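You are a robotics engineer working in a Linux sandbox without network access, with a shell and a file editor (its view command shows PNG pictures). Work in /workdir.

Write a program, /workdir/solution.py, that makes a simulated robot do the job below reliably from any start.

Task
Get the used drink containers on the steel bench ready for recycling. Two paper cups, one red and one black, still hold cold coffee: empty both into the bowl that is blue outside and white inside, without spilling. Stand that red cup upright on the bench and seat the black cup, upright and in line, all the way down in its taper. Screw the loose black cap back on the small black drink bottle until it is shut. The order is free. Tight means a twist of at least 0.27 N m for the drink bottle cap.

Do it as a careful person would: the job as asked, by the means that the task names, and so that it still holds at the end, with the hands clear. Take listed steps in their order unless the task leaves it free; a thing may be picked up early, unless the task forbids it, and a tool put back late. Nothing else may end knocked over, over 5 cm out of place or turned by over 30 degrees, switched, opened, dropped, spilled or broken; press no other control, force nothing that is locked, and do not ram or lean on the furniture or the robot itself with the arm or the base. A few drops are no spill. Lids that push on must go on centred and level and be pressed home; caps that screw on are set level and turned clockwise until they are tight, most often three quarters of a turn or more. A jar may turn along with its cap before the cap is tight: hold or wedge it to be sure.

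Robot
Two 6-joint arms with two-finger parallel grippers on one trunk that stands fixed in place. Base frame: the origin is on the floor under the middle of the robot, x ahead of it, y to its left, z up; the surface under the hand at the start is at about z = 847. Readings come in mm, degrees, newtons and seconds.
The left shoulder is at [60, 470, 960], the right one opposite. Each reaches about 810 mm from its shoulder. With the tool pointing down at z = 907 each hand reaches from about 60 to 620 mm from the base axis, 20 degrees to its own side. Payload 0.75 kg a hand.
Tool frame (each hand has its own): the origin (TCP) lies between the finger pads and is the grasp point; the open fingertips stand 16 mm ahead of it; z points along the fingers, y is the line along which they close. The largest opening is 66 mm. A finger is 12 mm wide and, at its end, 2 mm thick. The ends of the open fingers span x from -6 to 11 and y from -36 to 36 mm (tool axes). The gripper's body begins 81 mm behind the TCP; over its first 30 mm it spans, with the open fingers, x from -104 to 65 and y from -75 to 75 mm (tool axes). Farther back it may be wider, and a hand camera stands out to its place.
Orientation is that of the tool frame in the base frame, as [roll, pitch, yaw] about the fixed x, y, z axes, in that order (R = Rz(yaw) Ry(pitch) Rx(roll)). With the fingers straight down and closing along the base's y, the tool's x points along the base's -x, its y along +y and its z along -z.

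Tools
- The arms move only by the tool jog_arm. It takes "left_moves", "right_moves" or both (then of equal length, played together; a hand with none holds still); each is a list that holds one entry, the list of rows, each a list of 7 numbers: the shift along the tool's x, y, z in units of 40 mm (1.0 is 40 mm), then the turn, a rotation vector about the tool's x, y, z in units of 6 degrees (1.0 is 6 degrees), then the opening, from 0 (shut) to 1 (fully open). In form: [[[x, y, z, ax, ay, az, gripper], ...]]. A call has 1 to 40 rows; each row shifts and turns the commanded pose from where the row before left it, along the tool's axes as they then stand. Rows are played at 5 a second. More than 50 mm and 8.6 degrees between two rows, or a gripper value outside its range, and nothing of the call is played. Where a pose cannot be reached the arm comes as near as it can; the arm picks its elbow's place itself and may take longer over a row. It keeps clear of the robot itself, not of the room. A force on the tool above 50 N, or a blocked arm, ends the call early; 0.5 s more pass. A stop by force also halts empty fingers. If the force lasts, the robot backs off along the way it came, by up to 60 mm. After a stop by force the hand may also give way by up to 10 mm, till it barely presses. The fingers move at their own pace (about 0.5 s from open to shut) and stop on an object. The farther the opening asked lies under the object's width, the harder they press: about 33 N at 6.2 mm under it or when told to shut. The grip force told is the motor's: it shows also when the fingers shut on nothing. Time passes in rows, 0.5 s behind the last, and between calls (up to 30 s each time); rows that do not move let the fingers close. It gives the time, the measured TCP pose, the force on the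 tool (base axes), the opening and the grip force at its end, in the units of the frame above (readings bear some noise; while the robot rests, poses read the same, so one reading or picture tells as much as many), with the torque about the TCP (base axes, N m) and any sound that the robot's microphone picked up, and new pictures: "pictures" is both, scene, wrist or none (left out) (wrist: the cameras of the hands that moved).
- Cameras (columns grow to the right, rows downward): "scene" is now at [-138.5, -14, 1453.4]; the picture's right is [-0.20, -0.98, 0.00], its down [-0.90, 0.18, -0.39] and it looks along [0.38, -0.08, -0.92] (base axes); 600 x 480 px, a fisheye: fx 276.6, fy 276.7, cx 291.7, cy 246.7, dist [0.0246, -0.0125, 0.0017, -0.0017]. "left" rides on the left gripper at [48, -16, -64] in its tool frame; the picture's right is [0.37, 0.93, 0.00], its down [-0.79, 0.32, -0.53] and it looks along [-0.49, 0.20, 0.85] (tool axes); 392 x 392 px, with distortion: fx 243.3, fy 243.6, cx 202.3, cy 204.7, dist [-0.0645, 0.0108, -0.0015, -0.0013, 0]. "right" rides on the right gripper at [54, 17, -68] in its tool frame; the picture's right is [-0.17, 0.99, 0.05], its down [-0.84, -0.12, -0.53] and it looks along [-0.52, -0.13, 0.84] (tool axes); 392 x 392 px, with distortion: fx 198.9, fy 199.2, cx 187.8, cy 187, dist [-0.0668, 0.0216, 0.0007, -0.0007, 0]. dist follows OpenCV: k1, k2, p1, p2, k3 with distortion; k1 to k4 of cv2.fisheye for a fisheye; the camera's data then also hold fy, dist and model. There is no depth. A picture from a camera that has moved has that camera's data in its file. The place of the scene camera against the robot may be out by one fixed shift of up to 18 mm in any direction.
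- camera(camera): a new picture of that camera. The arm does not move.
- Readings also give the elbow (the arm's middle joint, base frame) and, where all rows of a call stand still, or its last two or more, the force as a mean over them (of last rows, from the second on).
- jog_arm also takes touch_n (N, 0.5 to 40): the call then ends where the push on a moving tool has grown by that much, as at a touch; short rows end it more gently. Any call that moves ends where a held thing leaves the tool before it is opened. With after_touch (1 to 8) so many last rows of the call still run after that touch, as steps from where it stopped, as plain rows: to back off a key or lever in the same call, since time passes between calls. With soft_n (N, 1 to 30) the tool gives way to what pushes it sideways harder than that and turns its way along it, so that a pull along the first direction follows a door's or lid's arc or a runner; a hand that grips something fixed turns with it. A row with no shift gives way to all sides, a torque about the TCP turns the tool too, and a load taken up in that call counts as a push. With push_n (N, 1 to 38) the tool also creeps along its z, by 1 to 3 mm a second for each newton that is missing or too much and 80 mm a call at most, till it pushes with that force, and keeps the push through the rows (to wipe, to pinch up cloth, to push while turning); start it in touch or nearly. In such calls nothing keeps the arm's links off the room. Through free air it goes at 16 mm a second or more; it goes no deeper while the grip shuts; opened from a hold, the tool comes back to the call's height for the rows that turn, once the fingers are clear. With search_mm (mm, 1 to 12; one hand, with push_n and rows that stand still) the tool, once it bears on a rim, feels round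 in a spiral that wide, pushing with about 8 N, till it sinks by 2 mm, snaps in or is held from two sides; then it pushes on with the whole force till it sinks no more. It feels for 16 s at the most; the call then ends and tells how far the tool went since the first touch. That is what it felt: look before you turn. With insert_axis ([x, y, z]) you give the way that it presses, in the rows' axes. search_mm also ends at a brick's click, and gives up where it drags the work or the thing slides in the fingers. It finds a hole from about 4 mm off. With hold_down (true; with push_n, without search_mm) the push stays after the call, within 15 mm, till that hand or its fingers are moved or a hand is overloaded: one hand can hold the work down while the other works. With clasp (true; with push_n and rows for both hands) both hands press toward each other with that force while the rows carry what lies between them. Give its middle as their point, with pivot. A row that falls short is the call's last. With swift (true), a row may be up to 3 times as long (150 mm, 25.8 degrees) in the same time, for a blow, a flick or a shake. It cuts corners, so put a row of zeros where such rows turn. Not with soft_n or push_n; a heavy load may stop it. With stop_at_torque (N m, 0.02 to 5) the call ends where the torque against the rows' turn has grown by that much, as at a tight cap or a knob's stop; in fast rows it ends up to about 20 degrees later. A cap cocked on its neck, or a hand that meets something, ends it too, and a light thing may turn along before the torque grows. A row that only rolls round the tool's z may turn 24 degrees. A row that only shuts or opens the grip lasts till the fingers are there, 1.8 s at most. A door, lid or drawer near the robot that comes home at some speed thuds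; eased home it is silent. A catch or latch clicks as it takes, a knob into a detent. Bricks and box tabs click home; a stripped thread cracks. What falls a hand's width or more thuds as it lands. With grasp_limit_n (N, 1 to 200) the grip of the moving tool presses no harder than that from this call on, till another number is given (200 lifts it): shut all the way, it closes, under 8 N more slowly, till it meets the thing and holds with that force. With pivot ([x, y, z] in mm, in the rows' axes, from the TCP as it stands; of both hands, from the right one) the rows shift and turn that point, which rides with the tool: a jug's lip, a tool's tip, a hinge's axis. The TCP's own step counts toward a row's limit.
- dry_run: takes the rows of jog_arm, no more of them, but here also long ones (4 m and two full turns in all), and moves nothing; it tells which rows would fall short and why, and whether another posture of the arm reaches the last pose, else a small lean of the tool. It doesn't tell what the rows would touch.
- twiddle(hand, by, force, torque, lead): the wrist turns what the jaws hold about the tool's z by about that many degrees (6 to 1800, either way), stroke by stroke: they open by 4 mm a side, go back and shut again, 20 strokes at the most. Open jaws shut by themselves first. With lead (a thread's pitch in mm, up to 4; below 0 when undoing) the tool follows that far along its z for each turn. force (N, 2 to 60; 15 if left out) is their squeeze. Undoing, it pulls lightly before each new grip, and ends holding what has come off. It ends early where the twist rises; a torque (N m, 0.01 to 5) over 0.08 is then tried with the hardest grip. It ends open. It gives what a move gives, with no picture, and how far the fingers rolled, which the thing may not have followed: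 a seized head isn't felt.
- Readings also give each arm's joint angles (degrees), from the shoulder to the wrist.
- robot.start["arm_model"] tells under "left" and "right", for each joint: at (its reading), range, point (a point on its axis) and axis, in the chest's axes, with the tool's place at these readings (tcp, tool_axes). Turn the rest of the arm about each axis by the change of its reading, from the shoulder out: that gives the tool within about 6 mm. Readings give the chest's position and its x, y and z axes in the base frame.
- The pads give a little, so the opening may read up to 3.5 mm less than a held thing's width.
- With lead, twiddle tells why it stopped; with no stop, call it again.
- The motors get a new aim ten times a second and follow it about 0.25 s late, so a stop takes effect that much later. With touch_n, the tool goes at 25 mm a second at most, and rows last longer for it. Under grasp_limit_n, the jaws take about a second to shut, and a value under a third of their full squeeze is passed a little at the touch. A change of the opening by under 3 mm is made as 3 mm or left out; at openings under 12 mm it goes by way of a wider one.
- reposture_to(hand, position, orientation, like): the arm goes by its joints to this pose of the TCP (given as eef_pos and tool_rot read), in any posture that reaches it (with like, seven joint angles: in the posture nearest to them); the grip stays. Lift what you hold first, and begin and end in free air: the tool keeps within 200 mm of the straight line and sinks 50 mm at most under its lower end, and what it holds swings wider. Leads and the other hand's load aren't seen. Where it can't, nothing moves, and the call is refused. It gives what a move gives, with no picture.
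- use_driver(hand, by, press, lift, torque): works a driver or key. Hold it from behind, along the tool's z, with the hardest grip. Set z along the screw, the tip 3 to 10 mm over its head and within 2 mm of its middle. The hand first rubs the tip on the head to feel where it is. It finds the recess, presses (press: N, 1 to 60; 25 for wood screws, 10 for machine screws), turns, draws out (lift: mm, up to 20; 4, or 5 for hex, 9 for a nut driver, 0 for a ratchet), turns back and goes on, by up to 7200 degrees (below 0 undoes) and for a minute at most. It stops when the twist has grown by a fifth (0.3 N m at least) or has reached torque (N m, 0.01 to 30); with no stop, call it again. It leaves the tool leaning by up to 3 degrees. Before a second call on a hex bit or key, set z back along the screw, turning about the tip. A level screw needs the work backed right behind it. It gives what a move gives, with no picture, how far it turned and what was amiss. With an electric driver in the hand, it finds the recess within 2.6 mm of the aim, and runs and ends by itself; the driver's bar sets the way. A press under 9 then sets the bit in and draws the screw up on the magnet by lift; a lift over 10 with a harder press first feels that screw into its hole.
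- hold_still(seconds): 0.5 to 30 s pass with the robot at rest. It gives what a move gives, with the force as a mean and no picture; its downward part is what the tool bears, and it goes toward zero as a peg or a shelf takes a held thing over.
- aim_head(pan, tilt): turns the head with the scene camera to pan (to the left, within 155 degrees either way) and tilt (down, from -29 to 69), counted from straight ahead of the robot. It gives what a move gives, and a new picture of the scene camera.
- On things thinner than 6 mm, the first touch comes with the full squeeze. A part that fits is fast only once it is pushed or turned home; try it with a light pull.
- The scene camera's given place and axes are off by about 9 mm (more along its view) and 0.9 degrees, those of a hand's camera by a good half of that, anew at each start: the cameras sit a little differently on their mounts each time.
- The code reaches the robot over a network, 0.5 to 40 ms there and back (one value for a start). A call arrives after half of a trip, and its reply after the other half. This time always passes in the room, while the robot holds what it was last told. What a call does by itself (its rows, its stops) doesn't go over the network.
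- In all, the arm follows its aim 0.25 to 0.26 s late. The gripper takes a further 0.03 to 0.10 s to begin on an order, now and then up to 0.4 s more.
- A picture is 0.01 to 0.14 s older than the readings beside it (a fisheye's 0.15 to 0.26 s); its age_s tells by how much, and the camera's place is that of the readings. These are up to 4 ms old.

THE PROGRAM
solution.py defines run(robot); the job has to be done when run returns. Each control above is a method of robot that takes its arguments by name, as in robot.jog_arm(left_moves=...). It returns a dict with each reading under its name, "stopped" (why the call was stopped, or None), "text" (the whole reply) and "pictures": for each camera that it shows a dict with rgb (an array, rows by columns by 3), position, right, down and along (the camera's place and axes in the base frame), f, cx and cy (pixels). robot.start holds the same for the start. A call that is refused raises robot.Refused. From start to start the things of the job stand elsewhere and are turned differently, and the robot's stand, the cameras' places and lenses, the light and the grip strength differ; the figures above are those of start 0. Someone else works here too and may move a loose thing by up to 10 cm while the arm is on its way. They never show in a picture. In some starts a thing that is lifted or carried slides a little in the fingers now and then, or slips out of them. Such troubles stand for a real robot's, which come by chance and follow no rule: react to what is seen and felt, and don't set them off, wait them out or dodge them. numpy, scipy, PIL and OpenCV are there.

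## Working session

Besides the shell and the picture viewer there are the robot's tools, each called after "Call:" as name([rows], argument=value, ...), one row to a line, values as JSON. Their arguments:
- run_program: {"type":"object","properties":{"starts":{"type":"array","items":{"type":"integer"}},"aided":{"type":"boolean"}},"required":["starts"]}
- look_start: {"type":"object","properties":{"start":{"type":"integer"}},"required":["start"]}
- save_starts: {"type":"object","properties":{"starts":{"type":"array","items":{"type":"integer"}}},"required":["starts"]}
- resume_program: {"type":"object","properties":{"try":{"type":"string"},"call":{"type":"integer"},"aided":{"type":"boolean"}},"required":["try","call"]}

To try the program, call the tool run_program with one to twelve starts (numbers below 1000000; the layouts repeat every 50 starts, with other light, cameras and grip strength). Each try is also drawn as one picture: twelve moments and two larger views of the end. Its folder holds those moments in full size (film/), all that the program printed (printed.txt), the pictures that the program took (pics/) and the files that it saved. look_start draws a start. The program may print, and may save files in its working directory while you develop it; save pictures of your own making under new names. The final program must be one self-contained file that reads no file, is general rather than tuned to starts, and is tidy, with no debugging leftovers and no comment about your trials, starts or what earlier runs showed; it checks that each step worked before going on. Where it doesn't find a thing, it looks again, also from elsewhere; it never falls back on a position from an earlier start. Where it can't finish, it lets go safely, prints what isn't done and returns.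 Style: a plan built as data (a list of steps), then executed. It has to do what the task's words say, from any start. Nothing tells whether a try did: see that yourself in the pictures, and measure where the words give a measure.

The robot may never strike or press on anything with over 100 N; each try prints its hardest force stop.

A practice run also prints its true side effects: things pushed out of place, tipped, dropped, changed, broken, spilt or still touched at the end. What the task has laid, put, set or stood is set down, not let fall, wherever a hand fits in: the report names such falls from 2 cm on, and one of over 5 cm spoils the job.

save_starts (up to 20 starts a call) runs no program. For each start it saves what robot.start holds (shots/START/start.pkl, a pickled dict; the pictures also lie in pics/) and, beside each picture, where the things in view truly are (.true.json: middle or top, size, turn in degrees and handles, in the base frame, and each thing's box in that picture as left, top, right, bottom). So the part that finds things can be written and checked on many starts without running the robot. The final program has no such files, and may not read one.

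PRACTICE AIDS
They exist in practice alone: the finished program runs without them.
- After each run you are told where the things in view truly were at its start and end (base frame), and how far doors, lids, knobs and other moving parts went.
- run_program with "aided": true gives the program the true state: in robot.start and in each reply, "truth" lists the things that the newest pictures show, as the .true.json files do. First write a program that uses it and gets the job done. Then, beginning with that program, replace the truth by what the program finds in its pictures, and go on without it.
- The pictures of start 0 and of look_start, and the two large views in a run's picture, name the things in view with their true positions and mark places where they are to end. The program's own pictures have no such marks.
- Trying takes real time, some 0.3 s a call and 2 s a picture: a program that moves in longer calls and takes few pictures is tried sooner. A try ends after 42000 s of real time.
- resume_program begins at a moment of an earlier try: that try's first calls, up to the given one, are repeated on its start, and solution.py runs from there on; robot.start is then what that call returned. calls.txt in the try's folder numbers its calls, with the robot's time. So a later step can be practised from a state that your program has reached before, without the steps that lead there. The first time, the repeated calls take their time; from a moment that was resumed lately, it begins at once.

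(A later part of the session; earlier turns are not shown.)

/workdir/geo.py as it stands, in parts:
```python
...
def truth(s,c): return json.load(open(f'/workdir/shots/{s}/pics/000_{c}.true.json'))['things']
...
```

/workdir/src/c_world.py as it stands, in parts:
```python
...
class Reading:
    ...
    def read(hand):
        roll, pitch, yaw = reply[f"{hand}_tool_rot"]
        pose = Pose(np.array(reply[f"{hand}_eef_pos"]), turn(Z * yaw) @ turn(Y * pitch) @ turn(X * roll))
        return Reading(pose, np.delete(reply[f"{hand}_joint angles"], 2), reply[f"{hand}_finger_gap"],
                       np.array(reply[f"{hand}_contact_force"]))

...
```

```bash
cd /workdir && tail -n +9 runs/015_start20/out.txt | sed 's/  */ /g' | cut -c1-260 | awk '/^ c/{printf "\n"} {printf "%s |",$0}' | sed 's/\.0\b//g; s/ w[0-9]*\/[0-9]*//'
```

```text
 c119 t151 r 14r z1028.8 F [-0.9 -3.7 4.4] gap 29.80 9.60  | Q 161.20 tw 0.09 [-0.06, 0.31, -0.11] 41.90 | TRUE [[[336, -144, 937], 43, 0, [856, 1019]], [[337, -144, 1017], 166, 1, [1011, 1024]]] |
 c120 t152 r 2r z1028.8 F [-0.2 2.2 0.2] gap 41.90 0.10  |
 c121 t156 r 14r z1026.4 F [-0.5 -1.5 2.4] gap 41.90 0.00  | Q -163.30 tw 0.02 [-0.06, -0.13, 0.14] 41.90 | TRUE [[[336, -144, 937], 43, 0, [856, 1019]], [[336, -145, 1017], 166, 0, [1011, 1023]]] | TRUE [[[336, -144, 937], 43, 0, [856, 1019]], [[336, -145, 1017], 166, 0, [1011, 1023]]] |
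 c123 t157 r 2r {'grasp_limit_n': 20} z1026.4 F [3 4.1 5.8] gap 29.80 17.90  |
 c124 t158 r 3r {'stop_at_torque': 0.15} z1026.3 F [4 3.5 7.4] gap 29.80 17.70  | Q -133.90 tw 0.05 [0.04, 0.22, -0.01] 41.90 | TRUE [[[336, -144, 937], 43, 1, [856, 1019]], [[336, -145, 1017], 136, 1, [1011, 1023]]] |
 c125 t159 r 3r {'stop_at_torque': 0.15} z1026.2 F [-2.4 -2.3 2.7] gap 29.80 17.50  | Q -103.70 tw 0.03 [0.04, 0.08, -0.03] 41.90 | TRUE [[[336, -144, 938], 43, 1, [856, 1019]], [[336, -146, 1017], 106, 2, [1010, 1023]]] |
 c126 t160 r 3r {'stop_at_torque': 0.15} z1026.2 F [-6.4 -5.9 0.1] gap 29.80 17.00  | Q -74.00 tw 0.06 [0.05, -0.25, 0.23] 41.90 | TRUE [[[335, -145, 938], 43, 1, [856, 1019]], [[335, -146, 1017], 75, 1, [1010, 1023]]] |
 c127 t161 r 2r z1026.1 F [-5.5 -7.4 -0.6] gap 29.80 17.20  | Q -63.70 tw 0.05 [0.05, -0.04, 0.2] 41.90 | TRUE [[[335, -145, 938], 43, 1, [856, 1019]], [[335, -147, 1017], 65, 2, [1010, 1023]]] |
 c128 t162 r 2r z1026.1 F [-1.9 -1.6 1.5] gap 29.80 16.90  | Q -54.00 tw 0.04 [0.03, 0.04, 0.12] 41.90 | TRUE [[[334, -145, 938], 42, 1, [856, 1020]], [[335, -147, 1017], 55, 2, [1010, 1023]]] |
 c129 t164 r 2r z1026 F [-7.2 -8.4 0.1] gap 29.80 19.40  | Q -43.90 tw 0.06 [-0.03, -0.01, 0.08] 41.90 | TRUE [[[334, -145, 938], 42, 2, [856, 1020]], [[335, -147, 1017], 45, 2, [1010, 1023]]] |
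 c130 t165 r 2r z1026.1 F [ 0.5 -0.7 2.4] gap 29.80 19.50  | Q -34.10 tw 0.11 [-0.01, 0.07, 0.12] 41.90 | TRUE [[[334, -145, 938], 42, 2, [856, 1020]], [[335, -148, 1017], 35, 3, [1010, 1023]]] |
 c131 t166 r 2r z1026.1 F [-7.5 -9.8 -0.2] gap 29.80 19.80  | Q -23.80 tw 0.07 [-0.01, 0.02, 0.11] 41.90 | TRUE [[[334, -145, 938], 42, 2, [856, 1020]], [[335, -148, 1017], 25, 3, [1010, 1023]]] |
 c132 t166 r 2r z1026 F [ 8.1 8.5 12.3] gap 29.40 19.20  | Q -14.20 tw 0.08 [0.03, -0.04, -0.17] 41.90 | TRUE [[[334, -145, 938], 42, 2, [856, 1020]], [[335, -148, 1016], 15, 3, [1010, 1023]]] |
 c133 t167 r 2r z1026 F [5 3.8 9.6] gap 29.40 19.20  | Q -4.20 tw 0.06 [0.09, 0.16, -0.26] 41.90 | TRUE [[[334, -145, 938], 42, 2, [856, 1020]], [[336, -148, 1016], 5, 3, [1009, 1023]]] |
 c134 t168 r 2r z1026 F [3.8 1.6 6.6] gap 29.40 19.20  | Q 5.90 tw 0.12 [0.01, -0.02, -0.19] 41.90 | TRUE [[[334, -145, 938], 42, 2, [856, 1020]], [[335, -148, 1016], -5, 3, [1009, 1023]]] |
 c135 t169 r 2r z1025.9 F [-0.1 -1 5.2] gap 29.40 18.80  | Q 15.40 tw 0.18 [0.06, 0.13, -0.24] 41.90 | TRUE [[[334, -145, 938], 42, 2, [856, 1020]], [[335, -148, 1016], -15, 3, [1009, 1023]]] |
 c136 t170 r 2r z1025.9 F [2.8 1.8 5.6] gap 29.40 18.80  | Q 25.40 tw 0.21 [0.05, 0.12, -0.32] 41.90 | TRUE [[[334, -145, 938], 42, 2, [856, 1020]], [[336, -148, 1016], -25, 3, [1009, 1023]]] |
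 c137 t171 r 2r z1025.8 F [6.1 5 8.1] gap 29.40 19.10  | Q 34.60 tw 0.44 [0.01, -0.02, -0.4] 41.30 | TRUE [[[334, -144, 938], 38, 2, [856, 1020]], [[335, -147, 1016], -34, 3, [1009, 1023]]] |
 c138 t172 r 2r z1025.5 F [ 1.8 -0.5 4.2] gap 30.10 20.40  | Q 44.50 tw 0.39 [-0.07, -0.28, -0.2] 41.30 | TRUE [[[333, -144, 938], 38, 2, [856, 1020]], [[334, -147, 1016], -34, 2, [1009, 1023]]] |
 c139 t173 r 2r z1025.4 F [4 3.3 5.9] gap 29.40 19.40  | Q 54.30 tw 0.55 [-0.05, 0.05, -0.31] 41.30 | TRUE [[[333, -144, 938], 37, 2, [856, 1020]], [[334, -146, 1016], -35, 3, [1009, 1023]]] |
 c140 t174 r 2r z1025.3 F [ 6.3 6 10.1] gap 29.80 20.10  | Q 64.00 tw 0.57 [-0.09, 0.03, -0.39] 41.30 | TRUE [[[334, -143, 938], 36, 2, [856, 1020]], [[335, -146, 1016], -36, 3, [1009, 1023]]] |
 c141 t175 r 2r z1025.6 F [-3 -1.3 2.1] gap 29.80 19.50  | Q 74.90 tw 0.30 [-0.16, -0.16, 0.1] 41.30 | TRUE [[[334, -143, 938], 36, 2, [856, 1020]], [[336, -146, 1016], -35, 3, [1009, 1023]]] |
 c142 t176 r 2r z1025.5 F [-1.3 0.2 4.5] gap 29.40 18.60  | Q 84.70 tw 0.46 [-0.15, -0.06, -0.05] 41.30 | TRUE [[[334, -143, 938], 36, 2, [856, 1020]], [[336, -146, 1016], -35, 3, [1009, 1023]]] |
 c143 t177 r 2r z1025.6 F [-3.7 -0.6 2] gap 28.20 18.00  | Q 95.40 tw 0.33 [0.02, -0.23, -0.03] 41.30 | TRUE [[[333, -144, 938], 36, 3, [856, 1020]], [[335, -147, 1016], -35, 3, [1009, 1023]]] |
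 c144 t179 r 2r z1026 F [-7.8 -4.1 -0.2] gap 27.20 19.90  | Q 105.50 tw 0.26 [0.11, -0.05, -0.06] 41.30 | TRUE [[[333, -144, 938], 35, 3, [856, 1021]], [[335, -148, 1016], -36, 3, [1009, 1024]]] |
 c145 t180 r 2r z1026.6 F [0.5 5 4.8] gap 25.30 19.20  | Q 116.00 tw 0.15 [0.2, -0.25, -0.1] 41.30 | TRUE [[[333, -145, 938], 35, 4, [855, 1021]], [[334, -150, 1016], -36, 4, [1009, 1024]]] |
 c146 t182 r 2r z1026.7 F [ 4.9 10.2 8.9] gap 23.00 17.80  | Q 125.70 tw 0.22 [0.28, -0.39, 0.01] 41.30 | TRUE [[[332, -145, 938], 34, 4, [855, 1022]], [[333, -151, 1017], -37, 4, [1009, 1024]]] |
 c147 t183 r 2r z1027.6 F [-0.5 7.6 5.8] gap 20.50 18.50  | Q 136.00 tw 0.10 [0.31, -0.35, 0.27] 41.60 | TRUE [[[331, -146, 939], 34, 5, [855, 1022]], [[331, -153, 1017], -37, 5, [1009, 1024]]] |
 c148 t184 r 2r z1028.1 F [-4.8 2.2 0.5] gap 17.00 19.90  | Q 146.10 tw 0.06 [0.43, -0.35, 0.15] 41.60 | TRUE [[[329, -147, 939], 33, 6, [855, 1023]], [[328, -154, 1017], -37, 5, [1009, 1025]]] | TRUE [[[329, -147, 939], 33, 6, [855, 1023]], [[328, -155, 1017], -37, 6, [1009, 1025]]] |
```

```bash
cd /workdir
python3 - <<'E'
import geo,json,glob
print(open(glob.glob('shots/0/**/*scene.true.json',recursive=True)[0]).read()[:2500])
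print([[ (t.get('tilt'),t['size'][2]) for t in geo.truth(s,'scene') if 'cap' in t['name']] for s in range(40)])
E
ls runs; for r in 008 009 010 011; do echo == $r; grep -E "TRUE|true|yaw" runs/$r*/out.txt | cut -c1-200 | head -14; done
```

```text
{"time_s": 0.0, "things": [{"name": "used paper cup", "centre": [308.0, -20.0, 877.0], "size": [57.0, 54.0, 58.0], "yaw": 144.0, "tilt": 0, "foot_top_z": [847.0, 906.0], "box": [238, 158, 264, 187]}, {"name": "used bowl", "centre": [492.0, 151.0, 881.0], "size": [150.0, 148.0, 68.0], "yaw": 179.0, "tilt": 0, "foot_top_z": [847.0, 915.0], "box": [158, 111, 211, 157]}, {"name": "steel bench top", "top": [619.0, 475.0, 847.0], "size": [1590.0, 736.0], "yaw": -89.0}, {"name": "used paper cup", "centre": [339.0, 201.0, 877.0], "size": [57.0, 54.0, 58.0], "yaw": -5.0, "tilt": 0, "foot_top_z": [847.0, 906.0], "box": [155, 166, 182, 196]}, {"name": "empty drink bottle", "centre": [569.0, -38.0, 928.0], "size": [50.0, 50.0, 162.0], "yaw": -125.0, "tilt": 0, "foot_top_z": [847.0, 1009.0], "box": [233, 72, 258, 122]}, {"name": "drink bottle cap", "centre": [399.0, -126.0, 853.0], "size": [31.0, 30.0, 12.0], "yaw": -89.0, "tilt": 0, "foot_top_z": [847.0, 859.0], "box": [280, 142, 292, 153]}, {"name": "used fork", "centre": [538.0, 405.0, 858.0], "size": [195.0, 25.0, 22.0], "yaw": -83.0, "tilt": 0, "foot_top_z": [847.0, 869.0], "handles": [[534.0, 432.0, 854.0]], "box": [96, 140, 144, 168]}]}
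[[(0, 12.0)], [(0, 12.0)], [(0, 12.0)], [(0, 12.0)], [(0, 12.0)], [(0, 12.0)], [(0, 12.0)], [(0, 12.0)], [(0, 12.0)], [(0, 12.0)], [(0, 12.0)], [(0, 12.0)], [(0, 12.0)], [(0, 12.0)], [(0, 12.0)], [(0, 12.0)], [(0, 12.0)], [(0, 12.0)], [(0, 12.0)], [(0, 12.0)], [(0, 12.0)], [(0, 12.0)], [(0, 12.0)], [(0, 12.0)], [(0, 12.0)], [(0, 12.0)], [(0, 12.0)], [(0, 12.0)], [(0, 12.0)], [(0, 12.0)], [(0, 12.0)], [(0, 12.0)], [(0, 12.0)], [(0, 12.0)], [(0, 12.0)], [(0, 12.0)], [(0, 12.0)], [(0, 12.0)], [(0, 12.0)], [(0, 12.0)]]
003_start0
004_start0
004_start12
004_start5
004_start8
005_start2
005_start22
005_start3
005_start32
005_start36
005_start4
005_start6
005_start9
006_start0
006_start1
006_start3
007_start0
008_start0
009_start0
010_start0
011_start0
012_start20
012_start27
013_start20
014_start20
015_start20
== 008
== 009
== 010
== 011
```

View /workdir/start0/pics/000_scene.png

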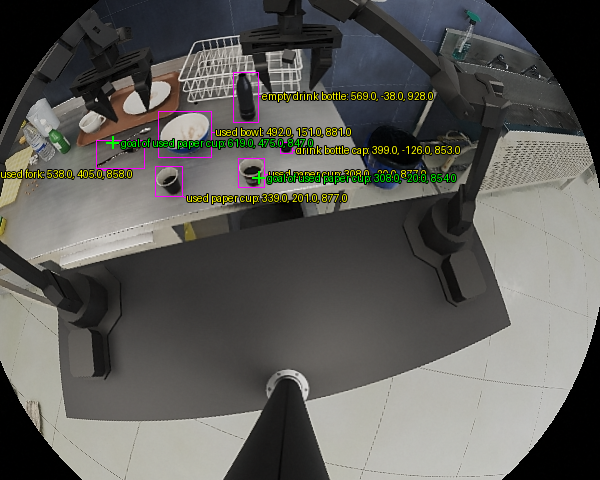

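```bash
cd /workdir && for r in 008 009 010 011; do echo == $r; grep -vE "^ +(c[0-9]+ |sight|settle|gives)" runs/$r*/out.txt | sed 's/  */ /g; s/\.0\b//g' | cut -c1-170 | head -24; done
```

```text
== 008
 opt 0.66 11.62
 press 40 [ 0.8 0 43.6] [-0.7 -1.1 4.4]
 press 32 [ 1.6 0.2 35.9] [2 3.5 5.6]
 press 28 [ 1.7 -0 31.6] [0.7 4.1 5]
 press 24 [ 2.5 0.9 30.4] [0.1 2.2 7.2]
 press 20 [ 2.8 0.7 28.6] [0.8 4.5 9.4]
 press 16 [ 3 1 27.9] [0.8 1.8 9.5]
 press 12 [ 3.7 2.2 28] [ 0 0.7 11.6]
 press 8 [ 4.8 2.7 27.3] [-1.9 0.8 14.1]
 press 4 [ 6 2.9 27.4] [-1.5 -9.3 18.8]
 press 0 [ 6.4 3.7 26.6] [ 0.1 4.3 18.1]
 press -4 [ 7.3 4 27.3] [ -1.8 -10.5 21.4]
 opt inf -24.63
Traceback (most recent call last):
 File "solution.py", line 1066, in run
 try: _run(robot)
 ~~~~^^^^^^^
 File "solution.py", line 1007, in run
 arm.travel(holding(grip,place+Z*70,h)); arm.set_gap(46); rig.look(hand)
 ~~~~~~~~~~^^^^^^^^^^^^^^^^^^^^^^^^^^^^
 File "solution.py", line 837, in travel
 raise Trouble(f"there is no free way for the {self.hand} arm")
<run_path>.Trouble: there is no free way for the right arm

== 009
Traceback (most recent call last):
 File "solution.py", line 1058, in run
 try: _run(robot)
 ~~~~^^^^^^^
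 File "solution.py", line 1001, in run
 arm.travel(holding(grip,place+Z*90,h)); rig.look(hand); z=27
 ~~~~~~~~~~^^^^^^^^^^^^^^^^^^^^^^^^^^^^
 File "solution.py", line 837, in travel
 raise Trouble(f"there is no free way for the {self.hand} arm")
<run_path>.Trouble: there is no free way for the right arm

== 010
 truth [([309, -5, 877], 143, 0, [57, 54, 58]), ([309, -5, 904], -136, 0, [57, 54, 58])]
 truth [([310, -4, 877], 145, 0, [57, 54, 58]), ([310, -4, 905], -122, 0, [57, 54, 58])]
 truth [([310, -4, 877], 145, 0, [57, 54, 58]), ([310, -4, 903], -105, 1, [57, 54, 58])]
 truth [([309, -4, 877], 145, 0, [57, 54, 58]), ([309, -4, 905], -94, 1, [57, 54, 58])]
 truth [([309, -5, 877], 147, 0, [57, 54, 58]), ([309, -5, 904], -78, 0, [57, 54, 58])]
 truth [([308, -4, 877], 145, 0, [57, 54, 58]), ([308, -4, 903], -65, 1, [57, 54, 58])]
 truth [([308, -5, 877], 146, 0, [57, 54, 58]), ([308, -5, 904], -53, 0, [57, 54, 58])]
 truth [([309, -7, 877], 146, 0, [57, 54, 58]), ([309, -7, 901], -36, 0, [57, 54, 58])]
 truth [([308, -7, 877], 146, 0, [57, 54, 58]), ([308, -7, 902], -29, 0, [57, 54, 58])]
 truth [([308, -8, 877], 146, 0, [57, 54, 58]), ([308, -8, 901], -17, 0, [57, 54, 58])]
 truth [([307, -9, 877], 146, 0, [57, 54, 58]), ([307, -9, 899], -4, 0, [57, 54, 58])]
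 truth [([308, -9, 877], 145, 0, [57, 54, 58]), ([308, -9, 900], 8, 0, [57, 54, 58])]
 truth [([307, -10, 877], 145, 0, [57, 54, 58]), ([307, -10, 900], 28, 0, [57, 54, 58])]
 truth [([307, -9, 877], 146, 0, [57, 54, 58]), ([307, -9, 900], 42, 0, [57, 54, 58])]
 truth [([307, -10, 877], 145, 0, [57, 54, 58]), ([307, -10, 903], 55, 0, [57, 54, 58])]
 truth [([307, -11, 877], 145, 0, [57, 54, 58]), ([307, -11, 901], 67, 1, [57, 54, 58])]
== 011
 truth [([309, -6, 877], 143, 0, [57, 54, 58]), ([309, -6, 905], -156, 0, [57, 54, 58])]
 truth [([309, -6, 877], 141, 0, [57, 54, 58]), ([309, -6, 906], -168, 0, [57, 54, 58])]
 truth [([308, -6, 877], 142, 0, [57, 54, 58]), ([308, -6, 904], 179, 0, [57, 54, 58])]
 truth [([309, -6, 877], 141, 0, [57, 54, 58]), ([309, -6, 903], 173, 0, [57, 54, 58])]
 truth [([308, -6, 877], 140, 0, [57, 54, 58]), ([308, -6, 905], 164, 0, [57, 54, 58])]
 truth [([306, -6, 877], 139, 0, [57, 54, 58]), ([306, -6, 905], 151, 0, [57, 54, 58])]
 truth [([307, -8, 877], 140, 0, [57, 54, 58]), ([307, -7, 904], 138, 1, [57, 54, 58])]
 truth [([309, -9, 877], 140, 0, [57, 54, 58]), ([308, -8, 903], 132, 0, [57, 54, 58])]
 truth [([306, -8, 877], 140, 0, [57, 54, 58]), ([306, -8, 906], 124, 0, [57, 54, 58])]
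 truth [([306, -8, 877], 141, 0, [57, 54, 58]), ([305, -8, 903], 111, 1, [57, 54, 58])]
 truth [([307, -9, 877], 140, 0, [57, 54, 58]), ([307, -9, 903], 108, 0, [57, 54, 58])]
 truth [([306, -10, 877], 141, 0, [57, 54, 58]), ([306, -10, 903], 98, 1, [57, 54, 58])]
 truth [([305, -10, 877], 140, 0, [57, 54, 58]), ([305, -10, 904], 90, 0, [57, 54, 58])]
```

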